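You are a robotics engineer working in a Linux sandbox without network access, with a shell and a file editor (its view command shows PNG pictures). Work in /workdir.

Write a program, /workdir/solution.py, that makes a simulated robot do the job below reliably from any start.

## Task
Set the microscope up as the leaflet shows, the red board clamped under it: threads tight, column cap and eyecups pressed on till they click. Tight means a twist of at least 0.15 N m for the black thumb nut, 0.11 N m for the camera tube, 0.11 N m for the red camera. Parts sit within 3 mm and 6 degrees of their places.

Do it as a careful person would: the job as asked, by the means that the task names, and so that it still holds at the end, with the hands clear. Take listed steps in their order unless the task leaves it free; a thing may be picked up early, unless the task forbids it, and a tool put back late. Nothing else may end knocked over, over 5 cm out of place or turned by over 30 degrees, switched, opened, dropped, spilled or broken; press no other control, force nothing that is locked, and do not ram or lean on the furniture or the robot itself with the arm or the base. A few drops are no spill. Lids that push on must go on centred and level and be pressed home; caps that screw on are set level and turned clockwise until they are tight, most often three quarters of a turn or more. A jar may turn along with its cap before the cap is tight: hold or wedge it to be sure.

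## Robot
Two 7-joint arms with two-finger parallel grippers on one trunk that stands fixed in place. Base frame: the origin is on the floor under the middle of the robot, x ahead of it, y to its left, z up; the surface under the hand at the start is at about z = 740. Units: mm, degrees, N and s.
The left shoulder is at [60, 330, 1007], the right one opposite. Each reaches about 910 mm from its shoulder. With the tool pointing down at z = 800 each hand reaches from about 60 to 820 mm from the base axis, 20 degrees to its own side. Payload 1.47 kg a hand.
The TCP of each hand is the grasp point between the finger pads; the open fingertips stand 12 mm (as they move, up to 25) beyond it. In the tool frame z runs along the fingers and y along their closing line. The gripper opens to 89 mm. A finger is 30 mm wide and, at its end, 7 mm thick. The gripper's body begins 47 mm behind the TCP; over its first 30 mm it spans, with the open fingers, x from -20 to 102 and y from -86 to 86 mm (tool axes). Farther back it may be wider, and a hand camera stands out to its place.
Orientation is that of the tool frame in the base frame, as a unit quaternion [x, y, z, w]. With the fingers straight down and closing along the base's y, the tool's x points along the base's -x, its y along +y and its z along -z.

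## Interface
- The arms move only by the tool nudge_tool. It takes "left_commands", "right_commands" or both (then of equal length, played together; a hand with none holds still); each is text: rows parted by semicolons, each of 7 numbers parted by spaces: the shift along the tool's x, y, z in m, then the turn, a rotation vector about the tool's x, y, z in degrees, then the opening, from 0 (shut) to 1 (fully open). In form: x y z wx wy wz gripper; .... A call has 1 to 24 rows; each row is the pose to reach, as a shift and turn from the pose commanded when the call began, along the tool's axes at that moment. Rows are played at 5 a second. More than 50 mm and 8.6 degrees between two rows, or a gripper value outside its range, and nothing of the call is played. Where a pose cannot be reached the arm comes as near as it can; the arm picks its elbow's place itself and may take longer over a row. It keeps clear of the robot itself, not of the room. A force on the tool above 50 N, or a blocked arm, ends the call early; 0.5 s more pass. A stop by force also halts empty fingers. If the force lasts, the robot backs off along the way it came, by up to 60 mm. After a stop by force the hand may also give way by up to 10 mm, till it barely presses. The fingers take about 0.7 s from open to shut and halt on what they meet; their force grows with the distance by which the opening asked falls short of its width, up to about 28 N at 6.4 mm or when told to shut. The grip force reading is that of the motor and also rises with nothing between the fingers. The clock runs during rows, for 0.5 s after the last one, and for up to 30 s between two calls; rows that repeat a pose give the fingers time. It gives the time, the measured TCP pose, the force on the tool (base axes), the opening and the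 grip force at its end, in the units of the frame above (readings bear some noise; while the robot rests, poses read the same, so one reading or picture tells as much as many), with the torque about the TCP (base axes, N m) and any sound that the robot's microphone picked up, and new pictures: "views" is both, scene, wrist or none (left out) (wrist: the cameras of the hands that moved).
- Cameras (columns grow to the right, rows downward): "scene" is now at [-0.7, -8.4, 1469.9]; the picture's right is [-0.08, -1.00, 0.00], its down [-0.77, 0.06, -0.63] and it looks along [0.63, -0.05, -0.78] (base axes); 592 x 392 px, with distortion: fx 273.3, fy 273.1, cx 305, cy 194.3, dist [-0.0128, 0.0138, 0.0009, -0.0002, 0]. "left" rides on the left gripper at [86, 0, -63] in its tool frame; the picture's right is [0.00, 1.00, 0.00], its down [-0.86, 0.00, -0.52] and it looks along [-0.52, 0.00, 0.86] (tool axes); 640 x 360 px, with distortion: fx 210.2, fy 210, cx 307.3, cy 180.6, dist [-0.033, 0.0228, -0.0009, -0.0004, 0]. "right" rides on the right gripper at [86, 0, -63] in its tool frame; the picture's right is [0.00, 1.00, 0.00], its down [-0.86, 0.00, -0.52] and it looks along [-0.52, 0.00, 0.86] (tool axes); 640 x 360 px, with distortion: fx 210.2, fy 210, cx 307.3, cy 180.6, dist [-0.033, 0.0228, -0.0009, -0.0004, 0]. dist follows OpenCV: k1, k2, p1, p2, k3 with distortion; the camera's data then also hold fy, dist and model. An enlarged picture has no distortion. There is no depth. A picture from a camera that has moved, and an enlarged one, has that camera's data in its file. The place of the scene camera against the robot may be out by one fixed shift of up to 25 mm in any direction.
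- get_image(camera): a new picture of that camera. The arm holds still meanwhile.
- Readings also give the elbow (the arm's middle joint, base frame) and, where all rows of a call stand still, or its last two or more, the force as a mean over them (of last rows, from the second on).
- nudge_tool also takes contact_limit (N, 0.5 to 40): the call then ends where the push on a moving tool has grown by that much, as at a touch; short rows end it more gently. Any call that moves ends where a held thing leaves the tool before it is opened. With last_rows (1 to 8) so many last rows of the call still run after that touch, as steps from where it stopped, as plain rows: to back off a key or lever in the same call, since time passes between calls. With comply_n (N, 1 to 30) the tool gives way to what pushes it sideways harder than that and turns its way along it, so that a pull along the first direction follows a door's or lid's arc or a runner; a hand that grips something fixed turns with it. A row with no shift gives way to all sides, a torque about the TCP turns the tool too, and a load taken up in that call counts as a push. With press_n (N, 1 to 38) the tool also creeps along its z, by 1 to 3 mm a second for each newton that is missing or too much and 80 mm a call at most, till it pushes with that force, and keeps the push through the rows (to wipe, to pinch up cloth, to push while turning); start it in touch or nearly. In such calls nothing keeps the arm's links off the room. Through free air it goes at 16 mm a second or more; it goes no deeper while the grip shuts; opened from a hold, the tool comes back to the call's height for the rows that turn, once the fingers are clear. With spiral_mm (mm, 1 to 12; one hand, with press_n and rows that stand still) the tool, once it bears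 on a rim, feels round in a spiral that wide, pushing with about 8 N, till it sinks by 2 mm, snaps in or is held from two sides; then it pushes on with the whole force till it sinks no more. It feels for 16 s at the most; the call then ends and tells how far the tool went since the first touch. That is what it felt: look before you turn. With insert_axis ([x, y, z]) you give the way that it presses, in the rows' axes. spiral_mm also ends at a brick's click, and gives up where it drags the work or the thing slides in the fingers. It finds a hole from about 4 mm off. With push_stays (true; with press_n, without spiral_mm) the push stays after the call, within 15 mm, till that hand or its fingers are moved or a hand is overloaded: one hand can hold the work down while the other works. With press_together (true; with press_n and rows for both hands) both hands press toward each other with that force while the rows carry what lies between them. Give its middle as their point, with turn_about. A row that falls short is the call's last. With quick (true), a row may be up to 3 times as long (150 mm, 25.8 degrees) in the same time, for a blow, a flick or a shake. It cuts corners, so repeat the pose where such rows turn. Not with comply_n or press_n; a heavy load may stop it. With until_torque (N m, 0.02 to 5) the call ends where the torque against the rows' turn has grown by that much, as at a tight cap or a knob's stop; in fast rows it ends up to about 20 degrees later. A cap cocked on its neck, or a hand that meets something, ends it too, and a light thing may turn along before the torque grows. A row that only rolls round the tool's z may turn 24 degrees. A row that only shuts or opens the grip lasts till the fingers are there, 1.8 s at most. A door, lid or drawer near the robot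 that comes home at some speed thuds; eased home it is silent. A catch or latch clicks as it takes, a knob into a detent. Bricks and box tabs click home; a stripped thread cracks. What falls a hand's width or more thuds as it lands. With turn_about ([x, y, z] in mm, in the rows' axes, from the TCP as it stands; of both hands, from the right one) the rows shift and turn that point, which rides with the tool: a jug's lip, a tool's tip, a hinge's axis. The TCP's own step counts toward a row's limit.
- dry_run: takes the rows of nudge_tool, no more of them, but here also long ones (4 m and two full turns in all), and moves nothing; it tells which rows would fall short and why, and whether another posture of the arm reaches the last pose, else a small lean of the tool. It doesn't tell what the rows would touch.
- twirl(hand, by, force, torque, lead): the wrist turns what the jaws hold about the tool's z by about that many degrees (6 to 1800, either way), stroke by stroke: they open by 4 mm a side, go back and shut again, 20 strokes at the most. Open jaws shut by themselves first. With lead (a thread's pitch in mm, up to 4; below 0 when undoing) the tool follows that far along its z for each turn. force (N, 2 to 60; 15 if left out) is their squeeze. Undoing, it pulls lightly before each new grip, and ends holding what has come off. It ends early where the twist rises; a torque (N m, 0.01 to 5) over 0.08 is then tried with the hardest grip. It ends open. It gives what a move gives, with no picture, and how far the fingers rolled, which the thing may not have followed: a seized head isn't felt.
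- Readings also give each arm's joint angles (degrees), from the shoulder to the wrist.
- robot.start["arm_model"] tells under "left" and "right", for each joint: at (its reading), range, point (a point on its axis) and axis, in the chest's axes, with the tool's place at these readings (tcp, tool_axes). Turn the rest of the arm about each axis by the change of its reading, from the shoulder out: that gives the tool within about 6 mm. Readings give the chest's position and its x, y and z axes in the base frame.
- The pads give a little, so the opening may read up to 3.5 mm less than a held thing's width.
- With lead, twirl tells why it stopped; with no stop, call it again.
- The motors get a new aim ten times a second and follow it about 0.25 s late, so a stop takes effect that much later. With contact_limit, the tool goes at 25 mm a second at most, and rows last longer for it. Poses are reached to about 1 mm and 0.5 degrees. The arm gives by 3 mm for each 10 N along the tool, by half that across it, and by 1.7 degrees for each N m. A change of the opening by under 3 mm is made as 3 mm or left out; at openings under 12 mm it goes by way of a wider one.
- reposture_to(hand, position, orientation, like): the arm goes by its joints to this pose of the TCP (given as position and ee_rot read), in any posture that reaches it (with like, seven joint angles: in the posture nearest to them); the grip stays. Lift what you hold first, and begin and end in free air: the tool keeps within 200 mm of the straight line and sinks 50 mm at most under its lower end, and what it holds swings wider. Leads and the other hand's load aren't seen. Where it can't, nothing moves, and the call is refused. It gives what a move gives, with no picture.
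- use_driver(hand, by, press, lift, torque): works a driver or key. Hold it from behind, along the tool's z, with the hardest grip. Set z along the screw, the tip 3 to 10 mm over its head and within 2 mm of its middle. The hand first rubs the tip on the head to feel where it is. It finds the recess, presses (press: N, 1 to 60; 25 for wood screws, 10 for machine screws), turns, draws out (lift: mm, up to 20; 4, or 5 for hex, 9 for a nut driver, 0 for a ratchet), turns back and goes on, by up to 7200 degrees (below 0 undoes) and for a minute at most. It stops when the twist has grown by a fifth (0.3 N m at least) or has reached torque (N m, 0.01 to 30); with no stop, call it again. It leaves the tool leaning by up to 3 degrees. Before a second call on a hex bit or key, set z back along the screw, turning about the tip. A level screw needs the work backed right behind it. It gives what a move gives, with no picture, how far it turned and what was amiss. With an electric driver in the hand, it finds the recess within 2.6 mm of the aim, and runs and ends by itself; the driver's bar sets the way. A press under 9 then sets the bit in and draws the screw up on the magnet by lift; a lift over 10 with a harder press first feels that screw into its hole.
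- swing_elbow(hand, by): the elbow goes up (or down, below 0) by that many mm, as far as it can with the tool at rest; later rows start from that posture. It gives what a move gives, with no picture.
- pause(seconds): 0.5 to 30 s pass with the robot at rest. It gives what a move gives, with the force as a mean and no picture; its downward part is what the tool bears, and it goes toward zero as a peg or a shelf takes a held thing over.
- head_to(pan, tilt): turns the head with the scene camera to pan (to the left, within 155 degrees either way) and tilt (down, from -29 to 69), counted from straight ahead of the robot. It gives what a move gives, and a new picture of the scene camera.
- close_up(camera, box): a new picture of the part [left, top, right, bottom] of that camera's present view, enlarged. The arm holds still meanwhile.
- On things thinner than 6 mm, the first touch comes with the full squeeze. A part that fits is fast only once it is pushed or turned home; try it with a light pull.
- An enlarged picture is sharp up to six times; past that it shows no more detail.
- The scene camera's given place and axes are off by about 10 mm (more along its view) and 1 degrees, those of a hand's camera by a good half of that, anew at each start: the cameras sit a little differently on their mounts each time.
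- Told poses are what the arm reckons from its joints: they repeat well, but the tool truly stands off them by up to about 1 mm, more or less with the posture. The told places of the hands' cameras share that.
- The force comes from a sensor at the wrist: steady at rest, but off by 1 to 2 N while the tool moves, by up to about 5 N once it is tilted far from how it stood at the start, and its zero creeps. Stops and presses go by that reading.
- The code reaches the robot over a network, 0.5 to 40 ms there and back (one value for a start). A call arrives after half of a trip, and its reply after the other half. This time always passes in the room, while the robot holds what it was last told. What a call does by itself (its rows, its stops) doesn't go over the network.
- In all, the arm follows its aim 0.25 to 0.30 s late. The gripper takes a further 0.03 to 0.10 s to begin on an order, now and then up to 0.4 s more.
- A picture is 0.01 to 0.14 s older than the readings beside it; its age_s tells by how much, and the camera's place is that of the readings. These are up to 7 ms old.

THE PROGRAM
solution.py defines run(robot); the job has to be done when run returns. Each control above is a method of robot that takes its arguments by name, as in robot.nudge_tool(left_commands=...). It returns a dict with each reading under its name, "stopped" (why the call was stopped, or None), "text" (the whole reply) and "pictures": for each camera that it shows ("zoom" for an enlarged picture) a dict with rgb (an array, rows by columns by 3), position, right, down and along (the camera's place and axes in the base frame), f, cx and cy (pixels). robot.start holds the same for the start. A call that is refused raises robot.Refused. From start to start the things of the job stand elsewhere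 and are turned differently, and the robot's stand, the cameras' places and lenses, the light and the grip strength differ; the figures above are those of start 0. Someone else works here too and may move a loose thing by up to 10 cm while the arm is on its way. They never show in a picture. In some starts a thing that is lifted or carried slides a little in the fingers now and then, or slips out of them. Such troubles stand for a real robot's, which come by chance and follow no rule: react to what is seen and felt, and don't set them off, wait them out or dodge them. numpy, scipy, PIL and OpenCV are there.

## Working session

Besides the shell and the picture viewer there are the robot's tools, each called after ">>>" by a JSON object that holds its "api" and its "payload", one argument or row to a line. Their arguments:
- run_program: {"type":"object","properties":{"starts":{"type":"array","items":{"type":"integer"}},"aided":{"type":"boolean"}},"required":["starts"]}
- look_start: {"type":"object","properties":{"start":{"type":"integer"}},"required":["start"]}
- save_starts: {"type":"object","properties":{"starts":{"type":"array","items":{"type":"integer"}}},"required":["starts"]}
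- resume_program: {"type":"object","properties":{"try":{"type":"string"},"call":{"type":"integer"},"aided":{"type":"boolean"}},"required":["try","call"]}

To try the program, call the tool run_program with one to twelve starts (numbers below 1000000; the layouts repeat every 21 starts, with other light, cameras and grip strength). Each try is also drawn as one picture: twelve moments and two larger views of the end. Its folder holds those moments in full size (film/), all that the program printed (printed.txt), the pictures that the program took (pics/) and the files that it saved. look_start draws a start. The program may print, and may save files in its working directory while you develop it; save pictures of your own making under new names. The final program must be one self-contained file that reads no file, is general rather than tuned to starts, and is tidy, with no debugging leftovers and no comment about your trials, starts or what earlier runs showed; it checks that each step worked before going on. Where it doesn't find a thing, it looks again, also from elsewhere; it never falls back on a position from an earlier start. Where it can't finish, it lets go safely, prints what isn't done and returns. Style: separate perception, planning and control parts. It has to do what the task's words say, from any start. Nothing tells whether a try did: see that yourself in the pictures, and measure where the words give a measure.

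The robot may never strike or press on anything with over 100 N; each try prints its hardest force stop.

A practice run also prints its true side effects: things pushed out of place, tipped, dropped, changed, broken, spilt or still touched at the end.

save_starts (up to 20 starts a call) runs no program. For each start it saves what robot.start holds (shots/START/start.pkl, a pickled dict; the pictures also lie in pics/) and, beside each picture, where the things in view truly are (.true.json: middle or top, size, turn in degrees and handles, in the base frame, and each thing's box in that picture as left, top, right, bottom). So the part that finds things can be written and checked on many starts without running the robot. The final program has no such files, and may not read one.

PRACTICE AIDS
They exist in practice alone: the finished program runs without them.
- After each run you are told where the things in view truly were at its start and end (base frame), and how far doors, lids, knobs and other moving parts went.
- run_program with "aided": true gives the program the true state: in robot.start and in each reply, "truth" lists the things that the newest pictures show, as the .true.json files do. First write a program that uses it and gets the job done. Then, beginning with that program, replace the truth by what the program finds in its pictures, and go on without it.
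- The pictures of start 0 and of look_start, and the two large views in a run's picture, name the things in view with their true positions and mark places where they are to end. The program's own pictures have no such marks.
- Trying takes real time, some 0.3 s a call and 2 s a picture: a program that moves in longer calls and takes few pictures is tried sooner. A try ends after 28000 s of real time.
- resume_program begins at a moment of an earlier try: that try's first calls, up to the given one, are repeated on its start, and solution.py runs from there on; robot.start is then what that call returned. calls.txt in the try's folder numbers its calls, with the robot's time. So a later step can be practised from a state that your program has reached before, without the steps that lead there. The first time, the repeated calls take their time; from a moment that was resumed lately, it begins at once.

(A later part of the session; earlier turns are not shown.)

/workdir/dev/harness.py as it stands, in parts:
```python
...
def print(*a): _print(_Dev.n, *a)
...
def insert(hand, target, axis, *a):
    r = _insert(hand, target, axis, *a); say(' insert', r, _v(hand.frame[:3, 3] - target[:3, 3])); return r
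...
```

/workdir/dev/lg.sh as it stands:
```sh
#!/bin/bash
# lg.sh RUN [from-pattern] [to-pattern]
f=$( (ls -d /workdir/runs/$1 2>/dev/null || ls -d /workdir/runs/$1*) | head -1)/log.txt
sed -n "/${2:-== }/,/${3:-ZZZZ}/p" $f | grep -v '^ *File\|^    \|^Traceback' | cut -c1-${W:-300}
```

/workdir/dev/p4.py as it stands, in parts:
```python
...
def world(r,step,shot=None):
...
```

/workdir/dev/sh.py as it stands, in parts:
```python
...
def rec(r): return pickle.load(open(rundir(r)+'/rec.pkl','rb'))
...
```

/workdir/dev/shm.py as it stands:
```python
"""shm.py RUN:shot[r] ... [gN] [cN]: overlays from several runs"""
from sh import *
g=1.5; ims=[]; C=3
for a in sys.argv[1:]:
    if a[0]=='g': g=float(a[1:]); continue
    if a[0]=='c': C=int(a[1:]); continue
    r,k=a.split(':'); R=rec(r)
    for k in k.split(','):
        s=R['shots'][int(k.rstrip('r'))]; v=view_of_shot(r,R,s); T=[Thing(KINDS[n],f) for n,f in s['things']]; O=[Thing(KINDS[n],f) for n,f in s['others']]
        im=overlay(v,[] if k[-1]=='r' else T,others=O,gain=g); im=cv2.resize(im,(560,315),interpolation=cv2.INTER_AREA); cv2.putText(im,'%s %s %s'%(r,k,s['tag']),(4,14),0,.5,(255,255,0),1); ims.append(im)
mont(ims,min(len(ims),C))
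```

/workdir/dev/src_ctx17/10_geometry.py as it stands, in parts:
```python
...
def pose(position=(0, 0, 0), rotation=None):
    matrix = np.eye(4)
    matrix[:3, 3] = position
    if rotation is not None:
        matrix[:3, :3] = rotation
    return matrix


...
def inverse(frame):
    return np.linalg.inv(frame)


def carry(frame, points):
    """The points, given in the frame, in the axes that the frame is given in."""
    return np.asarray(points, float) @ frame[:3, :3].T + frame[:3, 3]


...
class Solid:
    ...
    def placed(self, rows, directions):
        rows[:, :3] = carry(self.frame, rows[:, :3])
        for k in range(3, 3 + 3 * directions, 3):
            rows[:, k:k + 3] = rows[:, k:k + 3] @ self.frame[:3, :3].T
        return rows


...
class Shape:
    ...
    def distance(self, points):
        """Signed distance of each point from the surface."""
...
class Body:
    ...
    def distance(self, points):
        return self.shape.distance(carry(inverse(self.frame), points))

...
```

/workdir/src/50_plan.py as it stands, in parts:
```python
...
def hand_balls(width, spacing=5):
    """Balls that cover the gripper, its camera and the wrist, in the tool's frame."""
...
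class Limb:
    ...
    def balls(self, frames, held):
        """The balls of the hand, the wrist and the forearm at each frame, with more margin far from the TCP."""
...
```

```bash
cd /workdir/dev; export OMP_NUM_THREADS=1 OPENBLAS_NUM_THREADS=1; cat > /tmp/a2.py <<'E'
import sys; sys.path.insert(0,'/workdir/dev')
from p4 import *
run='034_start90'; R=rec(run); sc,P,step=world(run,'tube',173); limb=P.limbs[1]
for i in (734,746,748,750,753,754,757,759,760,761,762,763,769,770,771,772,773):
    n,a,r=R['replies'][i-1]; h='right'
    f=pose(r[h+'_position'],Rotation.from_quat(r[h+'_ee_rot']).as_matrix()); hb=hand_balls(round(r[h+'_grip_width']))
    B=limb.balls(f[None],hb)[0]; o=[]
    for k in ('head','left eyepiece','right eyepiece','left eyecup','right eyecup'):
        d=sc.placed[k].distance(B[:,:3])-B[:,3]; j=d.argmin()
        if d[j]<8: o.append('%s %.1f at %s r%.0f'%(k,d[j],carry(inverse(f),B[j,:3]).round(),B[j,3]))
    print(i,o)
E
python3 /tmp/a2.py; python3 p4.py 034_start90 tube 2>&1 | cut -c1-200 | tail -12
```

```text
734 ['head 7.0 at [ 5. 15. 24.] r0', 'left eyecup 7.2 at [ 12. -43. -57.] r12']
746 ['head 6.6 at [ 5. 14. 24.] r0', 'left eyecup 6.0 at [ 12. -43. -57.] r12']
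748 ['left eyecup 4.3 at [  0.  50. -42.] r10', 'right eyecup 3.9 at [ 91.   3. -68.] r23']
750 ['head 6.3 at [ 5. 14. 24.] r0', 'left eyecup 5.2 at [ 12. -43. -57.] r12']
753 ['head 7.0 at [ 0. 14. 24.] r0', 'left eyecup 4.4 at [  0.  53. -45.] r10', 'right eyecup 4.7 at [ 91.   3. -68.] r23']
754 ['head 7.4 at [ 0. 15. 24.] r0']
757 ['head 7.0 at [ 0. 14. 24.] r0', 'right eyecup 7.1 at [ 12. -43. -57.] r12']
759 ['head 7.1 at [ 0. 14. 24.] r0', 'left eyecup 5.5 at [ 91.   3. -68.] r23', 'right eyecup 5.6 at [ 12. -43. -57.] r12']
760 ['head 6.4 at [ 5. 15. 24.] r0', 'left eyecup 5.8 at [ 12. -43. -57.] r12']
761 ['head 7.0 at [ 0. 14. 24.] r0', 'left eyecup 5.6 at [ 12. -43. -57.] r12']
762 ['left eyecup 6.3 at [ 12. -43. -57.] r12']
763 ['head 6.5 at [15. 25. 23.] r0', 'left eyecup 1.2 at [ -0.  56. -47.] r10', 'right eyecup 5.1 at [ 91.   3. -68.] r23']
769 ['head 6.4 at [15. 22. 24.] r0', 'left eyecup 2.2 at [ 12.  43. -57.] r12', 'right eyecup 4.1 at [ 91.  -3. -68.] r23']
770 ['head 6.7 at [15. 22. 24.] r0', 'left eyecup 2.5 at [ 12.  43. -57.] r12', 'right eyecup 5.3 at [ 91.  -3. -68.] r23']
771 ['head 7.3 at [15. 22. 24.] r0', 'left eyecup 3.5 at [ 12.  43. -57.] r12', 'right eyecup 6.9 at [ 91.  -3. -68.] r23']
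772 ['head 7.0 at [  0. -15.  24.] r0', 'left eyecup 4.8 at [ 12.  43. -57.] r12']
773 ['left eyecup 5.6 at [ 12.  43. -57.] r12']
tube [ 640.   -251.02  754.38] tilt 89.9999999973391 near [('base', array([639., -41., 849.])), ('tray', array([ 497., -338.,  748.]))]
  route tube 2 stations; holds at source 422 goal 230
    ok  right w29 g27/2.4 (640,-230,754 l61 r75 o43)>(617,-39,1010 l28 r-3 o36) way way way 2.5s
  ->17.4 right w29 g27/2.4 (640,-230,754 l61 r75 o43)>(617,-39,1010 l28 r-3 o36) visits 71 left at source 422 3s
  route tube 46 stations; holds at source 422 goal 230
    BAD right w29 g42/4.0 (640,-230,754 l47 r78 o43)>(465,0,740 l42 r73 o43) way way way spare 24 j4=157 @83% j6min 16 clear 30 room 30 0.3s
    BAD right w29 g49/4.3 (640,-230,754 l39 r261 o43)>(465,0,740 l49 r239 o43) way way way spare 2 j3=-173 @99% j6min -22 clear 30 room 30 0.6s
    ok  right w29 g42/4.4 (640,-230,754 l47 r78 o43)>(465,-125,740 l42 r80 o43) way way way 0.2s
    ok  right w29 g14/1.1 (465,-125,740 l14 r78 o43)>(617,-39,1010 l14 r143 o36) way way way 1.0s
  ->17.8 right w29 g42/4.4 (640,-230,754 l47 r78 o43)>(465,-125,740 l42 r80 o43) visits 73 left at source 419 2s
```

```bash
cd /workdir/dev; export OMP_NUM_THREADS=1 OPENBLAS_NUM_THREADS=1; cat > /tmp/a3.py <<'E'
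import sys; sys.path.insert(0,'/workdir/dev')
from p4 import *
run='034_start90'; R=rec(run); sc,P,step=world(run,'tube',173); limb=P.limbs[1]
for i in (742,746,748,750,753,754,756,759,760,761,762,763,769,770,771,772,773):
    n,a,r=R['replies'][i-1]; h='right'
    f=pose(r[h+'_position'],Rotation.from_quat(r[h+'_ee_rot']).as_matrix()); o=[]
    for k in ('left eyecup','right eyecup'):
        t=sc.placed[k]; p=carry(inverse(f)@t.frame,t.shape.hull); o.append('%s top %s mid %s'%(k[0],p[p[:,2].argmin()].round(),carry(inverse(f)@t.frame,[0,0,14]).round()))
    print(i,*o,'F',(np.array(r[h+'_wrist_force'])@f[:3,:3]).round(),'T',(np.array(r[h+'_ft_torque'])@f[:3,:3]).round(2))
E
python3 /tmp/a3.py; ls ../runs/034_start90/film | head -20
```

```text
742 l top [ 46. -42. -49.] mid [ 37. -55. -40.] r top [ -0. -73. -22.] mid [ -8. -87. -13.] F [-1. -2. -0.] T [ 0.12  0.09 -0.05]
746 l top [ 46. -41. -50.] mid [ 38. -55. -41.] r top [  0. -73. -23.] mid [ -8. -86. -14.] F [-2.  0. -1.] T [ 0.09 -0.15 -0.1 ]
748 l top [ 26.  50. -39.] mid [ 25.  68. -34.] r top [ 55.  -3. -54.] mid [ 54.  15. -49.] F [-0.  1.  0.] T [ 0.09 -0.01 -0.01]
750 l top [ 45. -41. -50.] mid [ 37. -54. -42.] r top [ -0. -73. -24.] mid [ -9. -86. -15.] F [-1. -1.  0.] T [ 0.03  0.06 -0.03]
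753 l top [ 26.  52. -39.] mid [ 24.  69. -35.] r top [ 54.  -1. -54.] mid [ 53.  16. -50.] F [-1.  0. -0.] T [-0.04  0.03 -0.03]
754 l top [ 31.  27. -47.] mid [ 48.  34. -47.] r top [ 33. -30. -48.] mid [ 51. -28. -47.] F [-0. -1. -2.] T [-0.14  0.05  0.06]
756 l top [ 44.  43. -50.] mid [ 50.  26. -49.] r top [ 42. -19. -47.] mid [ 47. -36. -46.] F [-1.  0. -3.] T [-0.23  0.04  0.08]
759 l top [ 54.  30. -53.] mid [ 52.  12. -50.] r top [ 43. -30. -45.] mid [ 41. -48. -43.] F [-1. -1. -3.] T [-0.24  0.14  0.05]
760 l top [ 47. -36. -51.] mid [ 40. -50. -43.] r top [  3. -71. -25.] mid [ -5. -85. -17.] F [-0. -1. -1.] T [-0.1   0.22 -0.07]
761 l top [ 45. -40. -49.] mid [ 37. -53. -41.] r top [ -1. -73. -23.] mid [ -9. -86. -14.] F [-1. -3. -2.] T [-0.17  0.42 -0.5 ]
762 l top [ 46. -40. -49.] mid [ 38. -53. -41.] r top [  0. -72. -23.] mid [ -8. -86. -14.] F [-2. -2. -4.] T [-0.03  0.21 -0.15]
763 l top [ 23.  50. -41.] mid [ 22.  68. -37.] r top [ 52.  -3. -56.] mid [ 51.  15. -51.] F [-0. -0. -0.] T [-0.04  0.01 -0.01]
769 l top [ 38.  34. -46.] mid [ 36.  52. -44.] r top [ 49. -25. -53.] mid [ 52.  -8. -51.] F [ 1. -2. -0.] T [-0.04  0.05 -0.  ]
770 l top [ 40.  30. -47.] mid [ 39.  48. -45.] r top [ 48. -30. -52.] mid [ 52. -12. -51.] F [ 1. -2. -0.] T [-0.14  0.09 -0.06]
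771 l top [ 41.  27. -47.] mid [ 41.  44. -45.] r top [ 47. -34. -52.] mid [ 52. -16. -50.] F [ 1. -2. -2.] T [-0.34  0.22 -0.33]
772 l top [ 38.  23. -47.] mid [ 43.  41. -46.] r top [ 46. -38. -51.] mid [ 51. -21. -50.] F [-1. -2. -3.] T [-0.61  0.39 -0.65]
773 l top [ 38.  23. -46.] mid [ 43.  40. -45.] r top [ 46. -38. -49.] mid [ 51. -21. -49.] F [-0. -2. -4.] T [-0.31  0.15 -0.11]
00_0s.png
01_81s.png
02_122s.png
03_197s.png
04_310s.png
05_427s.png
06_659s.png
07_890s.png
08_1103s.png
09_1360s.png
10_1592s.png
11_1873s.png
```

```bash
cd /workdir/dev; export OMP_NUM_THREADS=1 OPENBLAS_NUM_THREADS=1; cat > /tmp/a4.py <<'E'
import sys; sys.path.insert(0,'/workdir/dev')
from p4 import *
run='034_start90'; R=rec(run); sc,P,step=world(run,'tube',173); limb=P.limbs[1]
for k in ('head','left eyepiece','right eyepiece','left eyecup','right eyecup'): print(k,sc.placed[k].centre)
for i in (742,746,748,750,752,753,754,755,756,757,758,759,760,761,762,763,765,767,769,770,771,772,773):
    n,a,r=R['replies'][i-1]; h='right'
    f=pose(r[h+'_position'],Rotation.from_quat(r[h+'_ee_rot']).as_matrix()); o=[]
    for x,z,w in ((20,-47,54),(30,-47,54),(70,-60,20)):
        L=np.linspace((x,-w,z),(x,w,z),55); d=np.min([sc.placed[k].distance(carry(f,L)) for k in ('left eyecup','right eyecup')],axis=0); o.append('%.1f y%.0f'%(d.min(),L[d.argmin(),1]))
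    print(i,o,'F',(np.array(r[h+'_wrist_force'])@f[:3,:3]).round())
E
python3 /tmp/a4.py; python3 -c "
from PIL import Image
im=Image.open('/workdir/runs/034_start90/film/10_1592s.png'); print(im.size)"
```

```text
head [589.78 -39.32 993.35]
left eyepiece [ 548.58   -9.2  1032.92]
right eyepiece [ 549.28  -70.92 1033.18]
left eyecup [ 536.63   -8.45 1054.91]
right eyecup [ 536.68  -70.39 1054.78]
742 ['5.6 y-44', '0.7 y-40', '34.4 y-20'] F [-1. -2. -0.]
746 ['5.4 y-44', '0.5 y-40', '33.5 y-20'] F [-2.  0. -1.]
748 ['8.6 y50', '6.1 y16', '7.6 y4'] F [-0.  1.  0.]
750 ['4.6 y-44', '0.1 y-40', '33.5 y-20'] F [-1. -1.  0.]
752 ['7.9 y52', '5.2 y16', '7.7 y7'] F [-0. -0.  0.]
753 ['8.0 y52', '5.3 y16', '7.7 y6'] F [-1.  0. -0.]
754 ['10.0 y34', '-0.0 y34', '13.2 y-20'] F [-0. -1. -2.]
755 ['10.5 y30', '0.5 y30', '14.0 y20'] F [-1. -0. -3.]
756 ['9.4 y-36', '0.3 y-32', '12.1 y20'] F [-1.  0. -3.]
757 ['7.5 y-40', '0.7 y-30', '10.9 y20'] F [-1. -0. -4.]
758 ['6.2 y-44', '1.3 y-32', '9.9 y20'] F [-1. -1. -3.]
759 ['4.9 y-46', '2.1 y-34', '8.8 y20'] F [-1. -1. -3.]
760 ['5.2 y-42', '-0.2 y-36', '28.8 y-20'] F [-0. -1. -1.]
761 ['5.0 y-42', '0.3 y-38', '33.3 y-20'] F [-1. -3. -2.]
762 ['5.7 y-42', '0.6 y-38', '32.6 y-20'] F [-2. -2. -4.]
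763 ['6.0 y50', '3.8 y14', '6.8 y7'] F [-0. -0. -0.]
765 ['5.1 y48', '4.7 y10', '6.6 y3'] F [ 1. -1.  0.]
767 ['3.5 y44', '2.7 y42', '6.9 y-7'] F [ 1. -2. -1.]
769 ['1.9 y44', '1.0 y36', '7.9 y-16'] F [ 1. -2. -0.]
770 ['1.8 y46', '0.4 y32', '8.8 y-20'] F [ 1. -2. -0.]
771 ['3.1 y44', '0.3 y30', '9.7 y-20'] F [ 1. -2. -2.]
772 ['4.9 y40', '0.4 y28', '10.8 y-20'] F [-1. -2. -3.]
773 ['5.6 y40', '0.9 y28', '11.9 y-20'] F [-0. -2. -4.]
(640, 400)
```

View /workdir/runs/034_start90/film/10_1592s.png

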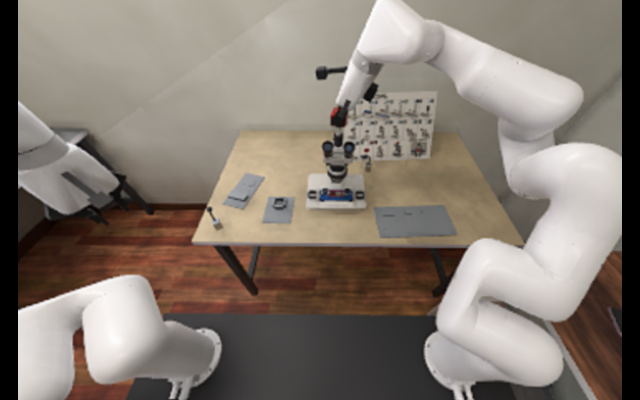

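```bash
cd /workdir/dev; for r in 96 97; do W=175 ./lg.sh 034_start$r "== cap" "== head" | grep -v "repos\|w88\.[0-9] g0  $\|mounts" | cut -c1-175| grep -v "^  #.* g0  $" ; done | head -90
```

```text
== cap  call 519  real 1576s
 plan 2.6s cap right w34 g27/1.8 (492,-428,743 l31 r38 o48)>(697,60,944 l28 r216 o41)
 refit cap True (489.9 -430.9 755.6) tilt 4.4 d (-1.8 -1.9 4.4) a6.5 q(0.73 0.76 0.75 0.66) shot 89
 refit cap True (489.2 -429.4 756.0) tilt 4.4 d (-0.7 1.5 0.4) a2.6 q(0.56 0.59 0.57) shot 90
  #525 t1008 nudge r12 p(489.3 -433.4 778.7) F(0.4 -1.1 0.8) T(0.09 0.04 -0.02) w48.4 g0 {'contact_limit': 6} 
  #526 t1009 nudge r1 p(489.3 -433.4 778.7) F(0.1 -1.1 0.7) T(0.09 0.02 -0.03) w34.0 g28  
  #527 t1012 nudge r9 p(489.2 -433.3 818.0) F(-0.3 -0.7 0.5) T(0.05 -0.04 -0.05) w34.0 g28 {'contact_limit': 18} 
  #528 t1017 nudge r24 p(649.3 1.5 1048.2) F(-0.2 0.4 -0.6) T(-0.10 -0.04 -0.03) w34.0 g28  
  #529 t1018 nudge r3 p(695.0 60.2 1011.7) F(-0.2 0.5 -0.7) T(-0.08 -0.07 -0.05) w34.0 g28  
 held True (-5.6 -0.0 2.2 -0.2 10.6 0.2) q(0.16 0.18 0.16 0.60 0.60 0.41 0.32 0.59 0.59) shot 91
 stand True base (600.6 61.7 740.2 0.1 0.0 0.0) q(0.58) shot 93
 !! TROUBLE it has slid too far in the fingers
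  #532 t1027 nudge r24 p(507.7 -379.0 850.8) F(0.2 -0.6 0.2) T(0.06 0.02 -0.01) w34.0 g28  
  #533 t1028 nudge r3 p(489.1 -433.4 818.9) F(-0.2 -0.4 0.4) T(0.01 -0.02 -0.04) w34.0 g28  
 held True (-0.2 -0.0 0.1 -0.1 0.2 0.1) q(0.33 0.31 0.34 0.32 0.33 0.49 0.63 0.46 0.64) shot 94
  #535 t1030 nudge r5 p(487.4 -430.1 796.3) F(0.0 -0.7 0.4) T(0.07 0.00 -0.02) w34.0 g28 {'contact_limit': 8} 
  #536 t1034 nudge r16 p(487.2 -429.2 780.9) F(0.0 -0.5 0.9) T(0.02 0.00 -0.02) w34.0 g27 {'contact_limit': 5} stopped in row 16 (right hand): TOUCH
 lower left -1.9
 stand True base (604.1 59.9 739.9 -0.0 -0.3 0.2) q(0.41) shot 104
 survey 3s True 24 leaflet(937 -286 870) t0; tray(527 -277 748) t0; nest(529 280 752) t0; rest(720 486 750) t0; lamp(664 -469 786) t0; eyecup(452 -44 747) t0; lamp(440 32 786)
 plan 1.0s cap right w34 g27/1.8 (492,-432,741 l29 r40 o48)>(700,60,945 l28 r216 o41)
 refit cap True (489.6 -434.8 754.0) tilt 0.0 d (-2.6 -2.2 4.3) a4.7 q(0.74 0.75 0.76 0.60) shot 115
 refit cap True (488.9 -432.5 754.0) tilt 0.0 d (-0.7 2.4 0.0) a0.1 q(0.54 0.49) shot 116
  #576 t1118 nudge r12 p(490.1 -435.4 776.9) F(0.0 -0.2 0.8) T(-0.02 -0.01 -0.02) w48.4 g0 {'contact_limit': 6} 
  #577 t1120 nudge r1 p(490.0 -435.3 777.0) F(-0.1 -0.5 1.0) T(-0.01 -0.02 -0.03) w34.4 g27  
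  #578 t1122 nudge r9 p(490.1 -435.4 816.6) F(-0.1 -0.5 0.2) T(0.04 -0.01 -0.04) w34.4 g28 {'contact_limit': 18} 
  #579 t1128 nudge r24 p(651.0 1.6 1049.2) F(-0.6 0.5 -0.2) T(-0.09 -0.08 -0.06) w34.4 g28  
  #580 t1130 nudge r3 p(697.0 61.1 1011.8) F(-0.2 0.7 -1.0) T(-0.11 -0.08 -0.06) w34.4 g28  
 held True (-1.6 0.2 0.9 -0.1 2.0 0.0) q(0.19 0.18 0.17 0.16 0.17 0.41 0.36 0.39 0.40) shot 117
 stand True base (599.9 61.0 739.8 0.0 0.0 0.1) q(0.55) shot 119
  #583 t1133 nudge r4 p(695.2 61.1 993.7) F(-0.3 0.7 -0.2) T(-0.11 -0.04 -0.06) w34.4 g27 {'contact_limit': 8} 
  #584 t1136 nudge r14 p(695.4 60.6 981.0) F(-0.2 0.9 1.1) T(-0.13 -0.07 -0.06) w34.4 g27 {'contact_limit': 5} stopped in row 12 (right hand): TOUCH
 lower left 3.7
 insert True (0.5 -0.5 3.7)
  #585 t1138 nudge r5 p(695.5 60.5 980.7) F(0.8 0.3 7.4) T(-0.13 -0.06 0.02) w34.4 g28 {'press_n': 8} 
  #586 t1139 nudge r3 p(695.5 60.5 980.8) F(1.3 0.9 5.6) T(-0.13 -0.08 -0.01) w34.4 g28  
  #587 t1140 nudge r3 p(695.5 60.5 980.9) F(1.7 1.2 3.7) T(-0.11 -0.12 -0.02) w34.4 g28  
  #588 t1141 nudge r3 p(695.5 60.5 980.9) F(1.9 1.3 2.6) T(-0.09 -0.14 -0.01) w34.4 g28  
  #592 t1147 nudge r4 p(698.0 59.5 1003.0) F(-0.2 0.6 -0.1) T(-0.09 -0.03 -0.06) w14.4 g0 {'contact_limit': 8} 
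  #593 t1150 nudge r13 p(697.1 60.2 991.6) F(-0.5 0.6 0.8) T(-0.12 -0.03 -0.07) w14.4 g0 {'contact_limit': 5} stopped in row 13 (right hand): TOUCH
 lower left 2.5
  #598 t1156 nudge r3 p(697.8 60.5 990.9) F(-5.1 -2.0 15.8) T(-0.23 0.08 -0.11) w14.4 g1  
  #599 t1157 nudge r3 p(697.8 60.5 990.9) F(-6.2 -3.0 19.9) T(-0.27 0.11 -0.10) w14.4 g1  
  #600 t1158 nudge r3 p(697.0 60.1 990.1) F(-8.2 -4.4 22.0) T(-0.32 0.13 -0.09) w14.4 g1  heard: snap
== zoom  call 607  real 1724s
 plan 8.5s zoom left w46 g0/0.0 (465,500,740 l0 r247 o60)>(601,61,861 l0 r26 o53)
 refit zoom True (466.2 493.5 793.7) tilt 0.0 d (1.2 -0.2 -0.0) a0.1 q(0.74 0.74) shot 120
 refit zoom True (466.5 493.7 793.7) tilt 0.0 d (0.2 0.2 -0.0) a0.1 q(0.67 0.64) shot 121
  #614 t1186 nudge l12 p(467.2 499.9 852.3) F(0.2 0.6 -0.7) T(-0.08 0.02 0.01) w59.5 g0 {'contact_limit': 6} 
  #615 t1188 nudge l1 p(467.1 499.9 852.1) F(-0.9 0.4 -0.8) T(-0.07 -0.12 0.01) w46.0 g28  
  #616 t1190 nudge l8 p(466.4 500.3 891.5) F(-0.3 0.6 -4.8) T(-0.09 -0.06 -0.01) w46.0 g28 {'contact_limit': 18} 
  #617 t1198 nudge l24 p(606.2 213.4 1032.8) F(0.0 0.4 -5.0) T(-0.06 -0.01 0.01) w46.0 g28  
  #618 t1204 nudge l24 p(600.9 72.5 1091.3) F(-0.2 0.7 -5.1) T(-0.09 -0.06 0.01) w46.0 g29  
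  #619 t1205 nudge l4 p(600.4 61.0 1047.4) F(-0.1 0.5 -4.2) T(-0.07 -0.03 0.00) w46.0 g27  
 held True (1.2 0.1 -0.4 0.2 -0.6 -0.1) q(0.20 0.18 0.19 0.18 0.16 0.63 0.60 0.21 0.14) shot 122
 stand True base (604.3 60.1 740.7 -0.0 -0.1 0.1) q(0.48) shot 124
 placed arm (-1.5 -0.1 0.3 -0.1 -0.4 -0.2) q(0.48) shot 125
  #622 t1208 nudge l4 p(603.5 60.9 1027.5) F(-0.4 0.4 -4.6) T(-0.06 -0.08 0.00) w46.0 g28 {'contact_limit': 8} 
  #623 t1214 nudge l21 p(603.9 60.5 973.2) F(-0.2 0.7 -3.1) T(-0.10 -0.06 0.00) w46.0 g28 {'contact_limit': 5} stopped in row 21 (left hand): TOUCH
 lower left -0.5
 insert True (-0.5 -0.2 -0.5)
 stand True base (604.0 60.6 739.2 0.0 -0.1 0.2) q(0.51) shot 127
 placed arm (-0.2 0.1 -0.2 -0.1 0.1 0.1) q(0.61) shot 128
 placed zoom (1.1 0.1 -0.1 -0.0 -0.2 -0.2) q(0.76 0.76 0.76 0.77 0.76) shot 129
 check felt (-0.7 -0.0 -0.5 0.1 0.1 -0.3) seen (0.4 0.1 -0.1 0.1 -0.1 -0.5) at (610.0 61.0 914.2)
== head  call 629  real 1789s
== cap  call 553  real 1654s
 plan 1.7s cap right w34 g27/1.5 (507,-430,746 l27 r80 o48)>(697,60,945 l28 r217 o41)
 refit cap True (506.9 -431.7 754.0) tilt 0.0 d (-0.9 -1.5 -0.0) a1.0 q(0.77 0.78 0.62) shot 111
 refit cap True (507.3 -430.6 754.0) tilt 0.0 d (0.3 1.1 0.0) a0.6 q(0.66 0.52) shot 112
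  #559 t1103 nudge r12 p(504.1 -439.9 773.0) F(0.2 -0.4 0.5) T(0.02 0.05 0.04) w48.4 g0 {'contact_limit': 6} 
  #560 t1104 nudge r1 p(504.4 -440.8 773.6) F(0.3 -0.1 0.7) T(0.02 0.06 0.04) w34.4 g28  
  #561 t1107 nudge r9 p(504.1 -440.1 812.7) F(0.5 -0.2 -0.3) T(0.04 0.06 0.06) w34.4 g28 {'contact_limit': 18} 
  #562 t1112 nudge r21 p(685.7 61.3 1007.7) F(0.8 -0.2 -0.2) T(0.02 0.12 0.04) w34.4 g27  
 held True (-4.5 0.3 1.4 0.7 10.1 -0.6) q(0.15 0.14 0.15 0.52 0.52 0.23 0.33 0.56 0.57) shot 113
 stand True base (601.7 60.8 742.1 0.2 -0.2 -0.0) q(0.53) shot 115
 !! TROUBLE it has slid too far in the fingers
  #565 t1120 nudge r22 p(503.2 -440.6 814.8) F(0.9 0.1 0.1) T(-0.01 0.14 0.08) w34.4 g28  
 held True (-0.1 0.1 0.0 0.2 0.2 -0.2) q(0.29 0.28 0.28 0.26 0.27 0.58 0.59 0.60 0.58) shot 116
  #567 t1123 nudge r5 p(504.4 -437.0 790.7) F(0.4 0.0 -0.2) T(0.02 0.08 0.04) w34.4 g28 {'contact_limit': 8} 
  #568 t1126 nudge r16 p(505.2 -436.9 777.6) F(0.5 0.1 0.9) T(-0.04 0.11 0.04) w34.4 g28 {'contact_limit': 5} stopped in row 13 (right hand): TOUCH
 lower left 1.2
 stand True base (603.5 60.7 739.3 0.0 -0.4 0.1) q(0.48) shot 128
 survey 5s True 24 leaflet(943 -163 869) t0; tray(505 -271 748) t0; nest(528 281 752) t0; rest(707 486 750) t0; lamp(472 -50 786) t0; eyecup(605 -333 747) t0; tube(491 400 754
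 plan 2.0s cap right w34 g27/1.5 (507,-430,746 l27 r79 o48)>(699,60,944 l28 r217 o41)
 refit cap True (507.0 -433.7 754.0) tilt 0.0 d (-0.3 -3.1 -0.0) a1.7 q(0.75 0.63) shot 141
 refit cap True (507.2 -432.6 754.0) tilt 0.0 d (0.2 1.1 0.0) a0.8 q(0.69 0.54) shot 142
  #606 t1180 nudge r12 p(504.5 -443.3 773.0) F(0.8 -0.2 0.3) T(0.02 0.14 0.06) w48.4 g0 {'contact_limit': 6} 
  #607 t1180 nudge r1 p(503.6 -443.2 773.3) F(0.6 -0.3 0.3) T(0.02 0.09 0.06) w34.4 g28  
  #608 t1183 nudge r9 p(503.9 -442.5 813.3) F(0.5 -0.4 0.2) T(0.04 0.09 0.06) w34.4 g28 {'contact_limit': 18} 
```

```bash
cd /workdir; for d in runs/03[0-4]*; do s=${d##*start}; l=$((s%21)); case $l in 2|3|9|10|11|12|13) echo "L$l $(basename $d) $(grep 'refit cap' $d/log.txt | head -2 | sed 's/ refit cap True//; s/ d (.*) a/ a/' | tr '\n' ' ') $(sed -n '/== cap/,/== zoom/p' $d/log.txt | grep '^ held' | head -1 | cut -d'q' -f1)";; esac; done | sort -V | cut -c1-230; cd dev;  W=175 ./lg.sh 034_start97 "== zoom" "== head" | head -12
```

```text
L2 031_start44  (438.3 -293.7 751.8) tilt 12.9 a0.8 q(0.80 0.71 0.78) shot 105  (438.1 -293.7 751.7) tilt 12.4 a0.6 q(0.77 0.55 0.77) shot 106   held True (-0.8 0.1 0.7 -0.0 0.3 0.0) 
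L2 032_start65  (438.4 -294.8 751.8) tilt 12.9 a2.1 q(0.78 0.57 0.77) shot 105  (438.1 -293.6 749.6) tilt 5.0 a7.9 q(0.56 0.61 0.77) shot 106   held True (0.2 0.1 -0.3 -0.0 0.8 0.0) 
L2 034_start86  (439.3 -294.0 751.8) tilt 13.2 a2.6 q(0.77 0.68 0.72) shot 108  (438.8 -294.0 749.9) tilt 5.5 a7.8 q(0.73 0.73 0.75) shot 109   held True (-2.6 -0.0 -1.9 -0.0 3.1 0.0) 
L3 032_start66  (489.3 -457.1 754.0) tilt 0.0 a0.1 q(0.72 0.69) shot 109  (488.9 -457.4 754.0) tilt 0.0 a0.0 q(0.66 0.74) shot 110   held True (-0.9 -0.0 0.7 0.1 -0.1 -0.1) 
L3 034_start87  (489.3 -458.1 754.0) tilt 0.0 a9.1 q(0.54 0.67 0.56 0.67) shot 89  (489.3 -457.8 754.0) tilt 0.0 a0.0 q(0.66 0.67) shot 90   held True (-0.4 -0.0 0.2 0.0 -0.3 0.0) 
L9 032_start72  (448.3 -108.3 751.8) tilt 9.5 a1.7 q(0.79 0.51 0.77) shot 95  (449.2 -109.2 751.7) tilt 9.6 a0.3 q(0.67 0.53 0.75) shot 96   held True (0.1 0.0 0.0 0.0 0.0 -0.0) 
L9 034_start93  (448.9 -108.3 751.8) tilt 9.7 a1.3 q(0.80 0.52 0.80) shot 98  (449.3 -109.5 751.8) tilt 9.5 a0.2 q(0.58 0.41 0.74) shot 99   held True (-0.7 0.0 -0.4 0.0 0.1 0.0) 
L10 032_start73  (472.8 -186.8 752.7) tilt 12.6 a1.6 q(0.77 0.64 0.74) shot 86  (472.3 -187.0 752.7) tilt 12.9 a0.3 q(0.69 0.46 0.80) shot 87   held True (-0.9 0.1 1.3 0.0 -0.5 -0.0) 
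L10 034_start94  (474.0 -187.3 751.8) tilt 12.8 a7.4 q(0.64 0.49 0.73) shot 108  (472.5 -187.6 752.7) tilt 12.8 a0.3 q(0.64 0.39 0.88) shot 109   held True (-0.6 -0.0 1.1 0.1 -0.1 -0.1) 
L11 031_start53  
L11 032_start53  (481.2 -167.4 754.0) tilt 0.0 a0.1 q(0.76 0.70 0.66) shot 86  (481.2 -167.4 754.0) tilt 0.0 a0.0 q(0.70 0.70) shot 87   held True (-0.9 0.1 0.7 -0.1 -0.4 0.0) 
L11 033_start74  (482.0 -167.5 754.0) tilt 0.0 a0.0 q(0.73 0.67 0.65) shot 87  (482.0 -167.6 754.0) tilt 0.0 a0.0 q(0.72 0.67) shot 88   held True (-1.0 0.0 0.9 -0.1 -0.2 0.0) 
L11 034_start95  (480.4 -168.5 754.0) tilt 0.0 a0.3 q(0.72 0.71 0.65) shot 87  (481.0 -168.3 754.0) tilt 0.0 a0.0 q(0.55 0.62) shot 88   held True (-1.5 0.1 1.0 -0.2 -0.3 0.2) 
L12 031_start54  (489.3 -428.8 753.2) tilt 14.8 a0.3 q(0.70 0.32 0.69) shot 111  (489.3 -428.6 753.3) tilt 15.0 a0.5 q(0.66 0.35 0.68) shot 112   held True (-0.6 0.0 0.8 0.0 -0.1 -0.0) 
L12 033_start75  (490.9 -428.4 753.1) tilt 14.7 a3.7 q(0.76 0.41 0.75) shot 111  (490.1 -427.4 753.4) tilt 14.7 a0.5 q(0.51 0.54 0.49 0.53 0.53 0.53 0.53 0.52 0.77) shot 112   held True (-0.9 0.1 0.4 0.0 0.3 -0.1) 
L12 034_start96  (489.9 -430.9 755.6) tilt 4.4 a6.5 q(0.73 0.76 0.75 0.66) shot 89  (489.2 -429.4 756.0) tilt 4.4 a2.6 q(0.56 0.59 0.57) shot 90   held True (-5.6 -0.0 2.2 -0.2 10.6 0.2) 
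L13 033_start76  (506.8 -431.0 749.5) tilt 6.3 a6.4 q(0.74 0.77 0.79) shot 91  (507.1 -430.6 748.0) tilt 0.0 a6.3 q(0.60 0.59 0.53) shot 92   held True (-1.4 0.2 -3.0 0.8 10.3 -0.7) 
L13 034_start97  (506.9 -431.7 754.0) tilt 0.0 a1.0 q(0.77 0.78 0.62) shot 111  (507.3 -430.6 754.0) tilt 0.0 a0.6 q(0.66 0.52) shot 112   held True (-4.5 0.3 1.4 0.7 10.1 -0.6) 
== zoom  call 684  real 1874s
 plan 2.3s zoom left w46 g0/0.0 (667,347,740 l0 r82 o60)>(602,60,863 l0 r206 o53)
  #685 t1315 nudge l10 p(667.0 348.5 990.7) F(0.3 1.0 -0.2) T(-0.19 0.02 -0.01) w88.8 g0  
 refit zoom True (665.9 341.0 793.7) tilt 0.0 d (-1.4 0.2 -0.0) a0.2 q(0.67 0.65) shot 177
  #687 t1317 nudge l3 p(666.8 347.9 916.0) F(0.1 0.6 -0.1) T(-0.13 -0.02 0.01) w59.5 g0  
 refit zoom True (666.0 340.8 793.8) tilt 0.0 d (0.1 -0.2 0.0) a0.1 q(0.63 0.61) shot 178
  #689 t1318 nudge l1 p(666.3 347.4 886.5) F(0.0 0.6 -0.3) T(-0.12 -0.03 0.00) w59.5 g0  
  #690 t1321 nudge l12 p(666.6 347.3 851.6) F(0.1 0.6 -0.2) T(-0.14 -0.01 0.01) w59.5 g0 {'contact_limit': 6} 
  #691 t1322 nudge l1 p(666.6 347.2 851.6) F(0.1 0.5 -0.3) T(-0.12 0.00 0.00) w0.0 g23  
 !! TROUBLE the fingers did not get hold of it
  #692 t1323 nudge l1 p(666.6 347.2 851.6) F(0.1 0.4 -0.2) T(-0.09 0.00 0.00) w10.0 g0  
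  #693 t1326 nudge l6 p(666.8 347.2 901.9) F(-0.1 0.4 -0.2) T(-0.11 -0.04 0.00) w10.0 g0 {'contact_limit': 15} 
```

```bash
cd /workdir/dev; export OMP_NUM_THREADS=1 OPENBLAS_NUM_THREADS=1; python3 shm.py 034_start96:89,90 034_start97:111,112,112r,113
```

```text
(no output)
```

View /tmp/m.png

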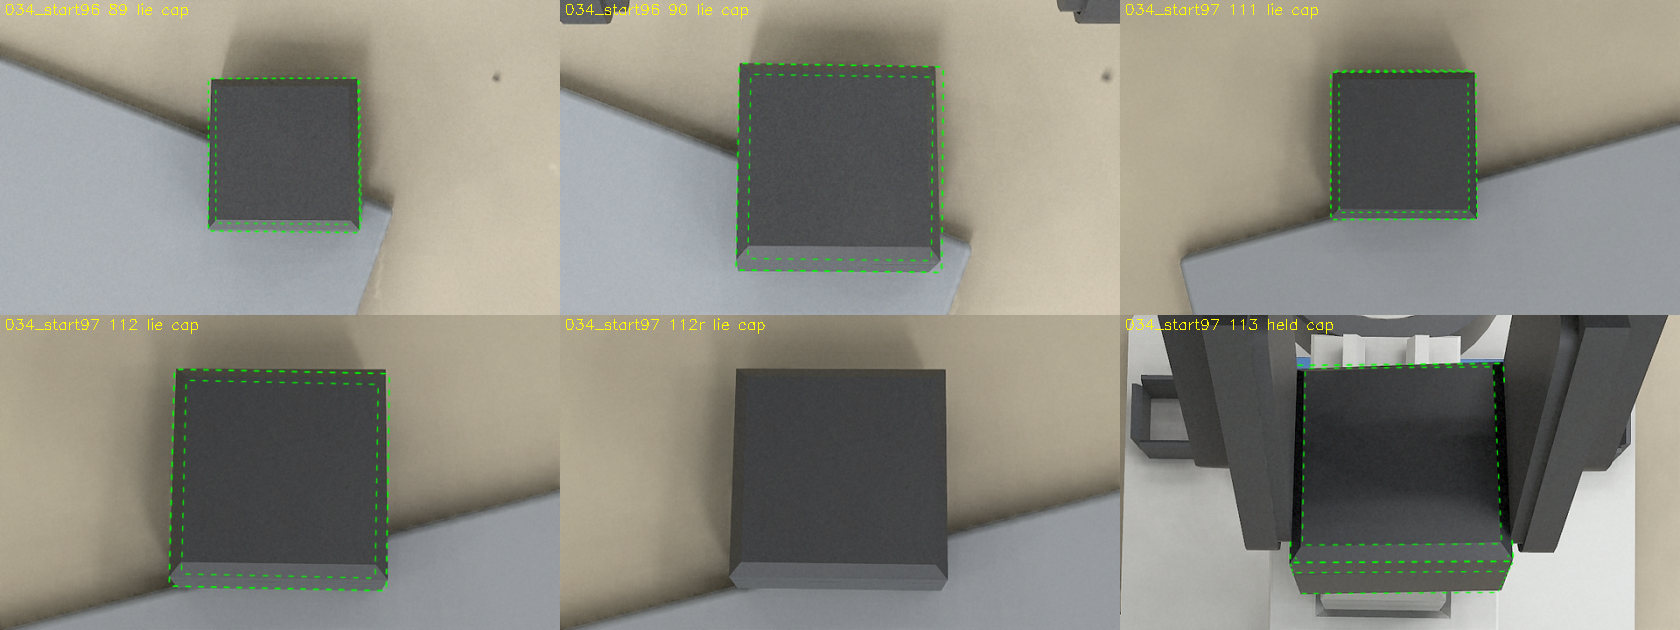

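```bash
cd /workdir; sed -n 1,400p src/40_search.py | awk '/^def scout_edges|^def lookalikes|^class Guess|^def variants|^def fit_edges|^COARSE|^def best_of/{p=1} /^def |^class /{if(!($0 ~ /scout_edges|lookalikes|Guess|variants|fit_edges|best_of/))p=0} p'; sed -n 1,60p dev/harness.py | grep -n "shot\|refit" | cut -c1-260
```

```text
class Guess:
    thing: Thing
    gain: float = 0.0
    share: float = 0.0
    support: float = 0.0
    poise: float = 1.0

    LIKELY, FAIR, SURE, CLEAR = 0.2, 0.28, 0.38, 0.5

    def weigh(self, evidence):
        (self.gain,), (self.share,) = probe_of(self.thing.shape, 400).score(self.thing.frame[None], evidence)
        return self

    def prop(self, others):
        """Discounts a guess that is out of balance, the more if it has nothing to lean on."""
        points = carry(self.thing.frame, probe_of(self.thing.shape, 200).points[:3].T)
        near = [other for other in others if np.linalg.norm(other.centre - points[0]) < other.shape.radius + 150]
        leans = any(other.distance(points).min() < 4 for other in near)
        self.poise = np.interp(self.thing.kind.unrest(self.thing.frame), (3, 8), (1, 0.9 if leans else 0.5))
        return self

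    @property
    def odds(self):
        return self.poise * (1 - 0.2 * min(self.thing.kind.oddness(self.thing.frame) / 30, 1))

    @property
    def merit(self):
        return self.gain * max(self.support - 0.1, 0.01) * self.odds


def lookalikes(thing, eye):
    """Frames in which a small thing shows nearly the same outline: end for end, and mirrored in the line of sight."""
    middle, axis, sight = pose(thing.shape.centre), thing.frame[:3, 2], unit(eye - thing.centre)
    mirrored = 2 * (axis @ sight) * sight - axis
    ways = (-axis, mirrored, -mirrored) if thing.shape.radius < 30 and not thing.kind.reversible else ()
    return [aligned(thing.frame @ middle, way) @ inverse(middle) for way in ways
            if thing.kind.symmetry == Kind.ROUND or way[2] > axis[2] - 0.5]


def variants(kind, frame, evidence, tipped):
    """Guesses near the frame that suit the paints: with its tilt, a little off it and, if asked, far off it."""
    if not kind.loose:
        level = TABLE + kind.shape.hull[:, 2].min()
        return [Guess(Thing(kind, climb(kind.shape, frame, evidence, (9, 9, 0, 0, 0, 4), (level, level))))]
    middle, lowest = pose(carry(frame, kind.shape.centre)), carry(frame, kind.shape.hull)[:, 2].min()
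    starts = [(frame, 0), (frame, 14)]
    starts += [(middle @ turn(turn(Z, side)[:3, 0], 35) @ inverse(middle) @ frame, 10) for side in range(0, 360, 60) if tipped]
    return [Guess(Thing(kind, climb(kind.shape, start, evidence, (3, 3, 3, tilt, tilt, 7), (TABLE, max(TABLE + 15, lowest + 12)))))
            for start, tilt in starts]


def best_of(guesses, evidence, others):
    """Fits the edges of each guess, and gives the one that suits the views best."""
    for guess in guesses:
        thing = guess.thing
        slack = (3, 3, 2, 4, 4, 8) if thing.kind.loose else (8, 8, 0.5, 0.1, 0.1, 4)
        sightings = [(thing, view) for view in views_of(thing, evidence)]
        guess.support = fit_edges(sightings, [FreeBody([thing], slack)], others, COARSE_TO_FINE[thing.kind.loose:])
        thing.frame = thing.kind.righted(thing.frame)
        guess.weigh(evidence).prop(others)
    return max(guesses, key=lambda guess: guess.merit)


7:    limit = 6600; n = 0; replies = []; states = {}; shots = []; f = None; t0 = _tm.time(); job = None; npic = 0; quiet = False; hush = False
47:def _shot(tag, views, things, prior=None):
48:    for v in views: _Dev.shots.append(dict(tag=tag, n=_Dev.n, index=v.index, meta=v.meta, mount=v.mount.copy(), colour=v.camera.table_colour, prior=prior, things=[(t.kind.name, t.frame.copy()) for t in things], others=[(t.kind.name, t.frame.copy()) for t in
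58:@_wrap(Scene, 'refit')
60:    f = thing.frame.copy(); r = old(s, thing, views); _shot('lie ' + thing.kind.name, views[-1:], [thing], (f, len(views)))
```

```bash
cd /workdir; grep -n "^def scout_edges" -A22 src/*.py | cut -d- -f3-; grep -n "^def fit_edges" -A42 src/*.py | cut -d- -f3-; ls dev/*.py | tr '\n' ' '; cat dev/h4.py | head -30
```

```text
src/30_views.py:229:def scout_edges(bodies, views, spread, others, pivot=None):
    """Like fit_edges for bodies that move as one, but first tries many places, so as not to take a wrong edge."""
    sightings, free = list(product(bodies, views)), FreeBody(bodies, spread, pivot)
    matches, chance = edge_matches(sightings, 3 * max(spread[:3]), others), np.random.default_rng(0)
    best = np.zeros((1, 6))
    for share, tolerance, count in ((1, 1.0, 700), (0.35, 0.7, 14), (0.15, 0.5, 10), (0.07, 0.35, 6)):
        tries = np.r_[best, best.repeat(count, axis=0) + chance.normal(size=(len(best) * count, 6)) * share * spread]
        score = sum(match.agreement(tries @ free.leverage(match).T, tolerance) for match in matches)
        best = tries[np.argsort(-(score + 1) * (1 - 0.01 * np.square(tries) @ free.weight))[:30]]
    free.move(best[0])
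    free.went += best[0]
    return fit_edges(sightings, [free], others, COARSE_TO_FINE[2:] + COARSE_TO_FINE[3:])
src/30_views.py:208:def fit_edges(sightings, unknowns, others=(), stages=COARSE_TO_FINE):
    """Changes the unknowns till the edges of each (body, view) lie on colour steps; gives the share that do."""
    weight = np.concatenate([unknown.weight for unknown in unknowns])
    support = []
    for reach, tolerance in stages:
        matches = edge_matches(sightings, reach, others)
        for _ in range(3):
            normal, support = np.diag(weight), []
            pull = -weight * np.concatenate([unknown.went for unknown in unknowns])
            for match in matches:
                offsets, trust = match.misfit(tolerance)
                leverage = np.hstack([unknown.leverage(match) for unknown in unknowns])
                weighted = leverage.T * trust / (4 * max(tolerance / match.scale, 1) ** 2)
                normal, pull = normal + weighted @ leverage, pull + weighted @ offsets
                support += list(trust)
            for unknown, twist in zip(unknowns, np.linalg.solve(normal, pull).reshape(-1, 6)):
                unknown.move(twist)
                unknown.went += twist
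    return np.sum(support) / max(len(support), 20)


def scout_edges(bodies, views, spread, others, pivot=None):
    """Like fit_edges for bodies that move as one, but first tries many places, so as not to take a wrong edge."""
    sightings, free = list(product(bodies, views)), FreeBody(bodies, spread, pivot)
    matches, chance = edge_matches(sightings, 3 * max(spread[:3]), others), np.random.default_rng(0)
    best = np.zeros((1, 6))
    for share, tolerance, count in ((1, 1.0, 700), (0.35, 0.7, 14), (0.15, 0.5, 10), (0.07, 0.35, 6)):
        tries = np.r_[best, best.repeat(count, axis=0) + chance.normal(size=(len(best) * count, 6)) * share * spread]
        score = sum(match.agreement(tries @ free.leverage(match).T, tolerance) for match in matches)
        best = tries[np.argsort(-(score + 1) * (1 - 0.01 * np.square(tries) @ free.weight))[:30]]
    free.move(best[0])
    free.went += best[0]
    return fit_edges(sightings, [free], others, COARSE_TO_FINE[2:] + COARSE_TO_FINE[3:])
dev/build.py dev/c1.py dev/c2.py dev/c3.py dev/c4.py dev/c5.py dev/d1.py dev/d2.py dev/d3.py dev/e1.py dev/e2.py dev/e3.py dev/e4.py dev/e5.py dev/e6.py dev/e7.py dev/ed.py dev/f1.py dev/g1.py dev/h1.py dev/h2.py dev/h3.py dev/h4.py dev/harness.py dev/j1.py dev/j2.py dev/k1.py dev/k2.py dev/k3.py dev/k4.py dev/la.py dev/lib.py dev/m1.py dev/m2.py dev/m3.py dev/m4.py dev/m5.py dev/m6.py dev/mfit.py dev/mock.py dev/mont.py dev/o1.py dev/p1.py dev/p2.py dev/p3.py dev/p4.py dev/p5.py dev/p6.py dev/p7.py dev/p8.py dev/pm.py dev/rp.py dev/rr.py dev/s1.py dev/sh.py dev/shm.py dev/show.py dev/sv.py dev/sv2.py dev/t.py dev/tr.py dev/why.py dev/x1.py dev/x_clamp.py dev/x_cup.py dev/x_drop.py dev/xcore.py """h4.py part parts: narrow and wide fits on the recorded check shots"""
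from h2 import *
import collections,re
part,parts=int(sys.argv[1]),int(sys.argv[2]); E=collections.defaultdict(list)
for d in sorted(glob.glob('/workdir/runs/028_*')+glob.glob('/workdir/runs/029_*')+glob.glob('/workdir/runs/031_*'))[part::parts]:
    r=d.split('/')[-1]; R=rec(r); L=open(d+'/log.txt').read().split('\n')
    for a,b in zip(L,L[1:]):
        if not (b.startswith(' check') and a.startswith(' placed')): continue
        k=int(a.split()[-1]); sc,t,v,s=load(r,k,R); p=t.frame.copy(); O=sc.others(t)
        q1=sc.refit_placed([t],[v],(1.5,.8)); f1=t.frame; best=(0,None)
        for play in ((3,2),(4.5,2.5)):
            t.frame=p.copy(); q=sc.refit_placed([t],[v],play)
            q=max(q,0); f=t.frame; q2=sc.refit_placed([t],[v],(1.5,.8))
            if q2>q: q,f=q2,t.frame
            if q>best[0]: best=(q,f)
        e=t.kind.apart(best[1],f1); E[t.kind.name].append(q1)
        if best[0]>1.08*q1 and e[0]>1.5: print(r,k,t.kind.name,'%.2f -> %.2f (x%.2f)'%(q1,best[0],best[0]/q1),twist_of(inverse(f1)@best[1]).round(1),flush=True)
print({k:np.percentile(v,[0,10,50]).round(2).tolist() for k,v in E.items()})
```

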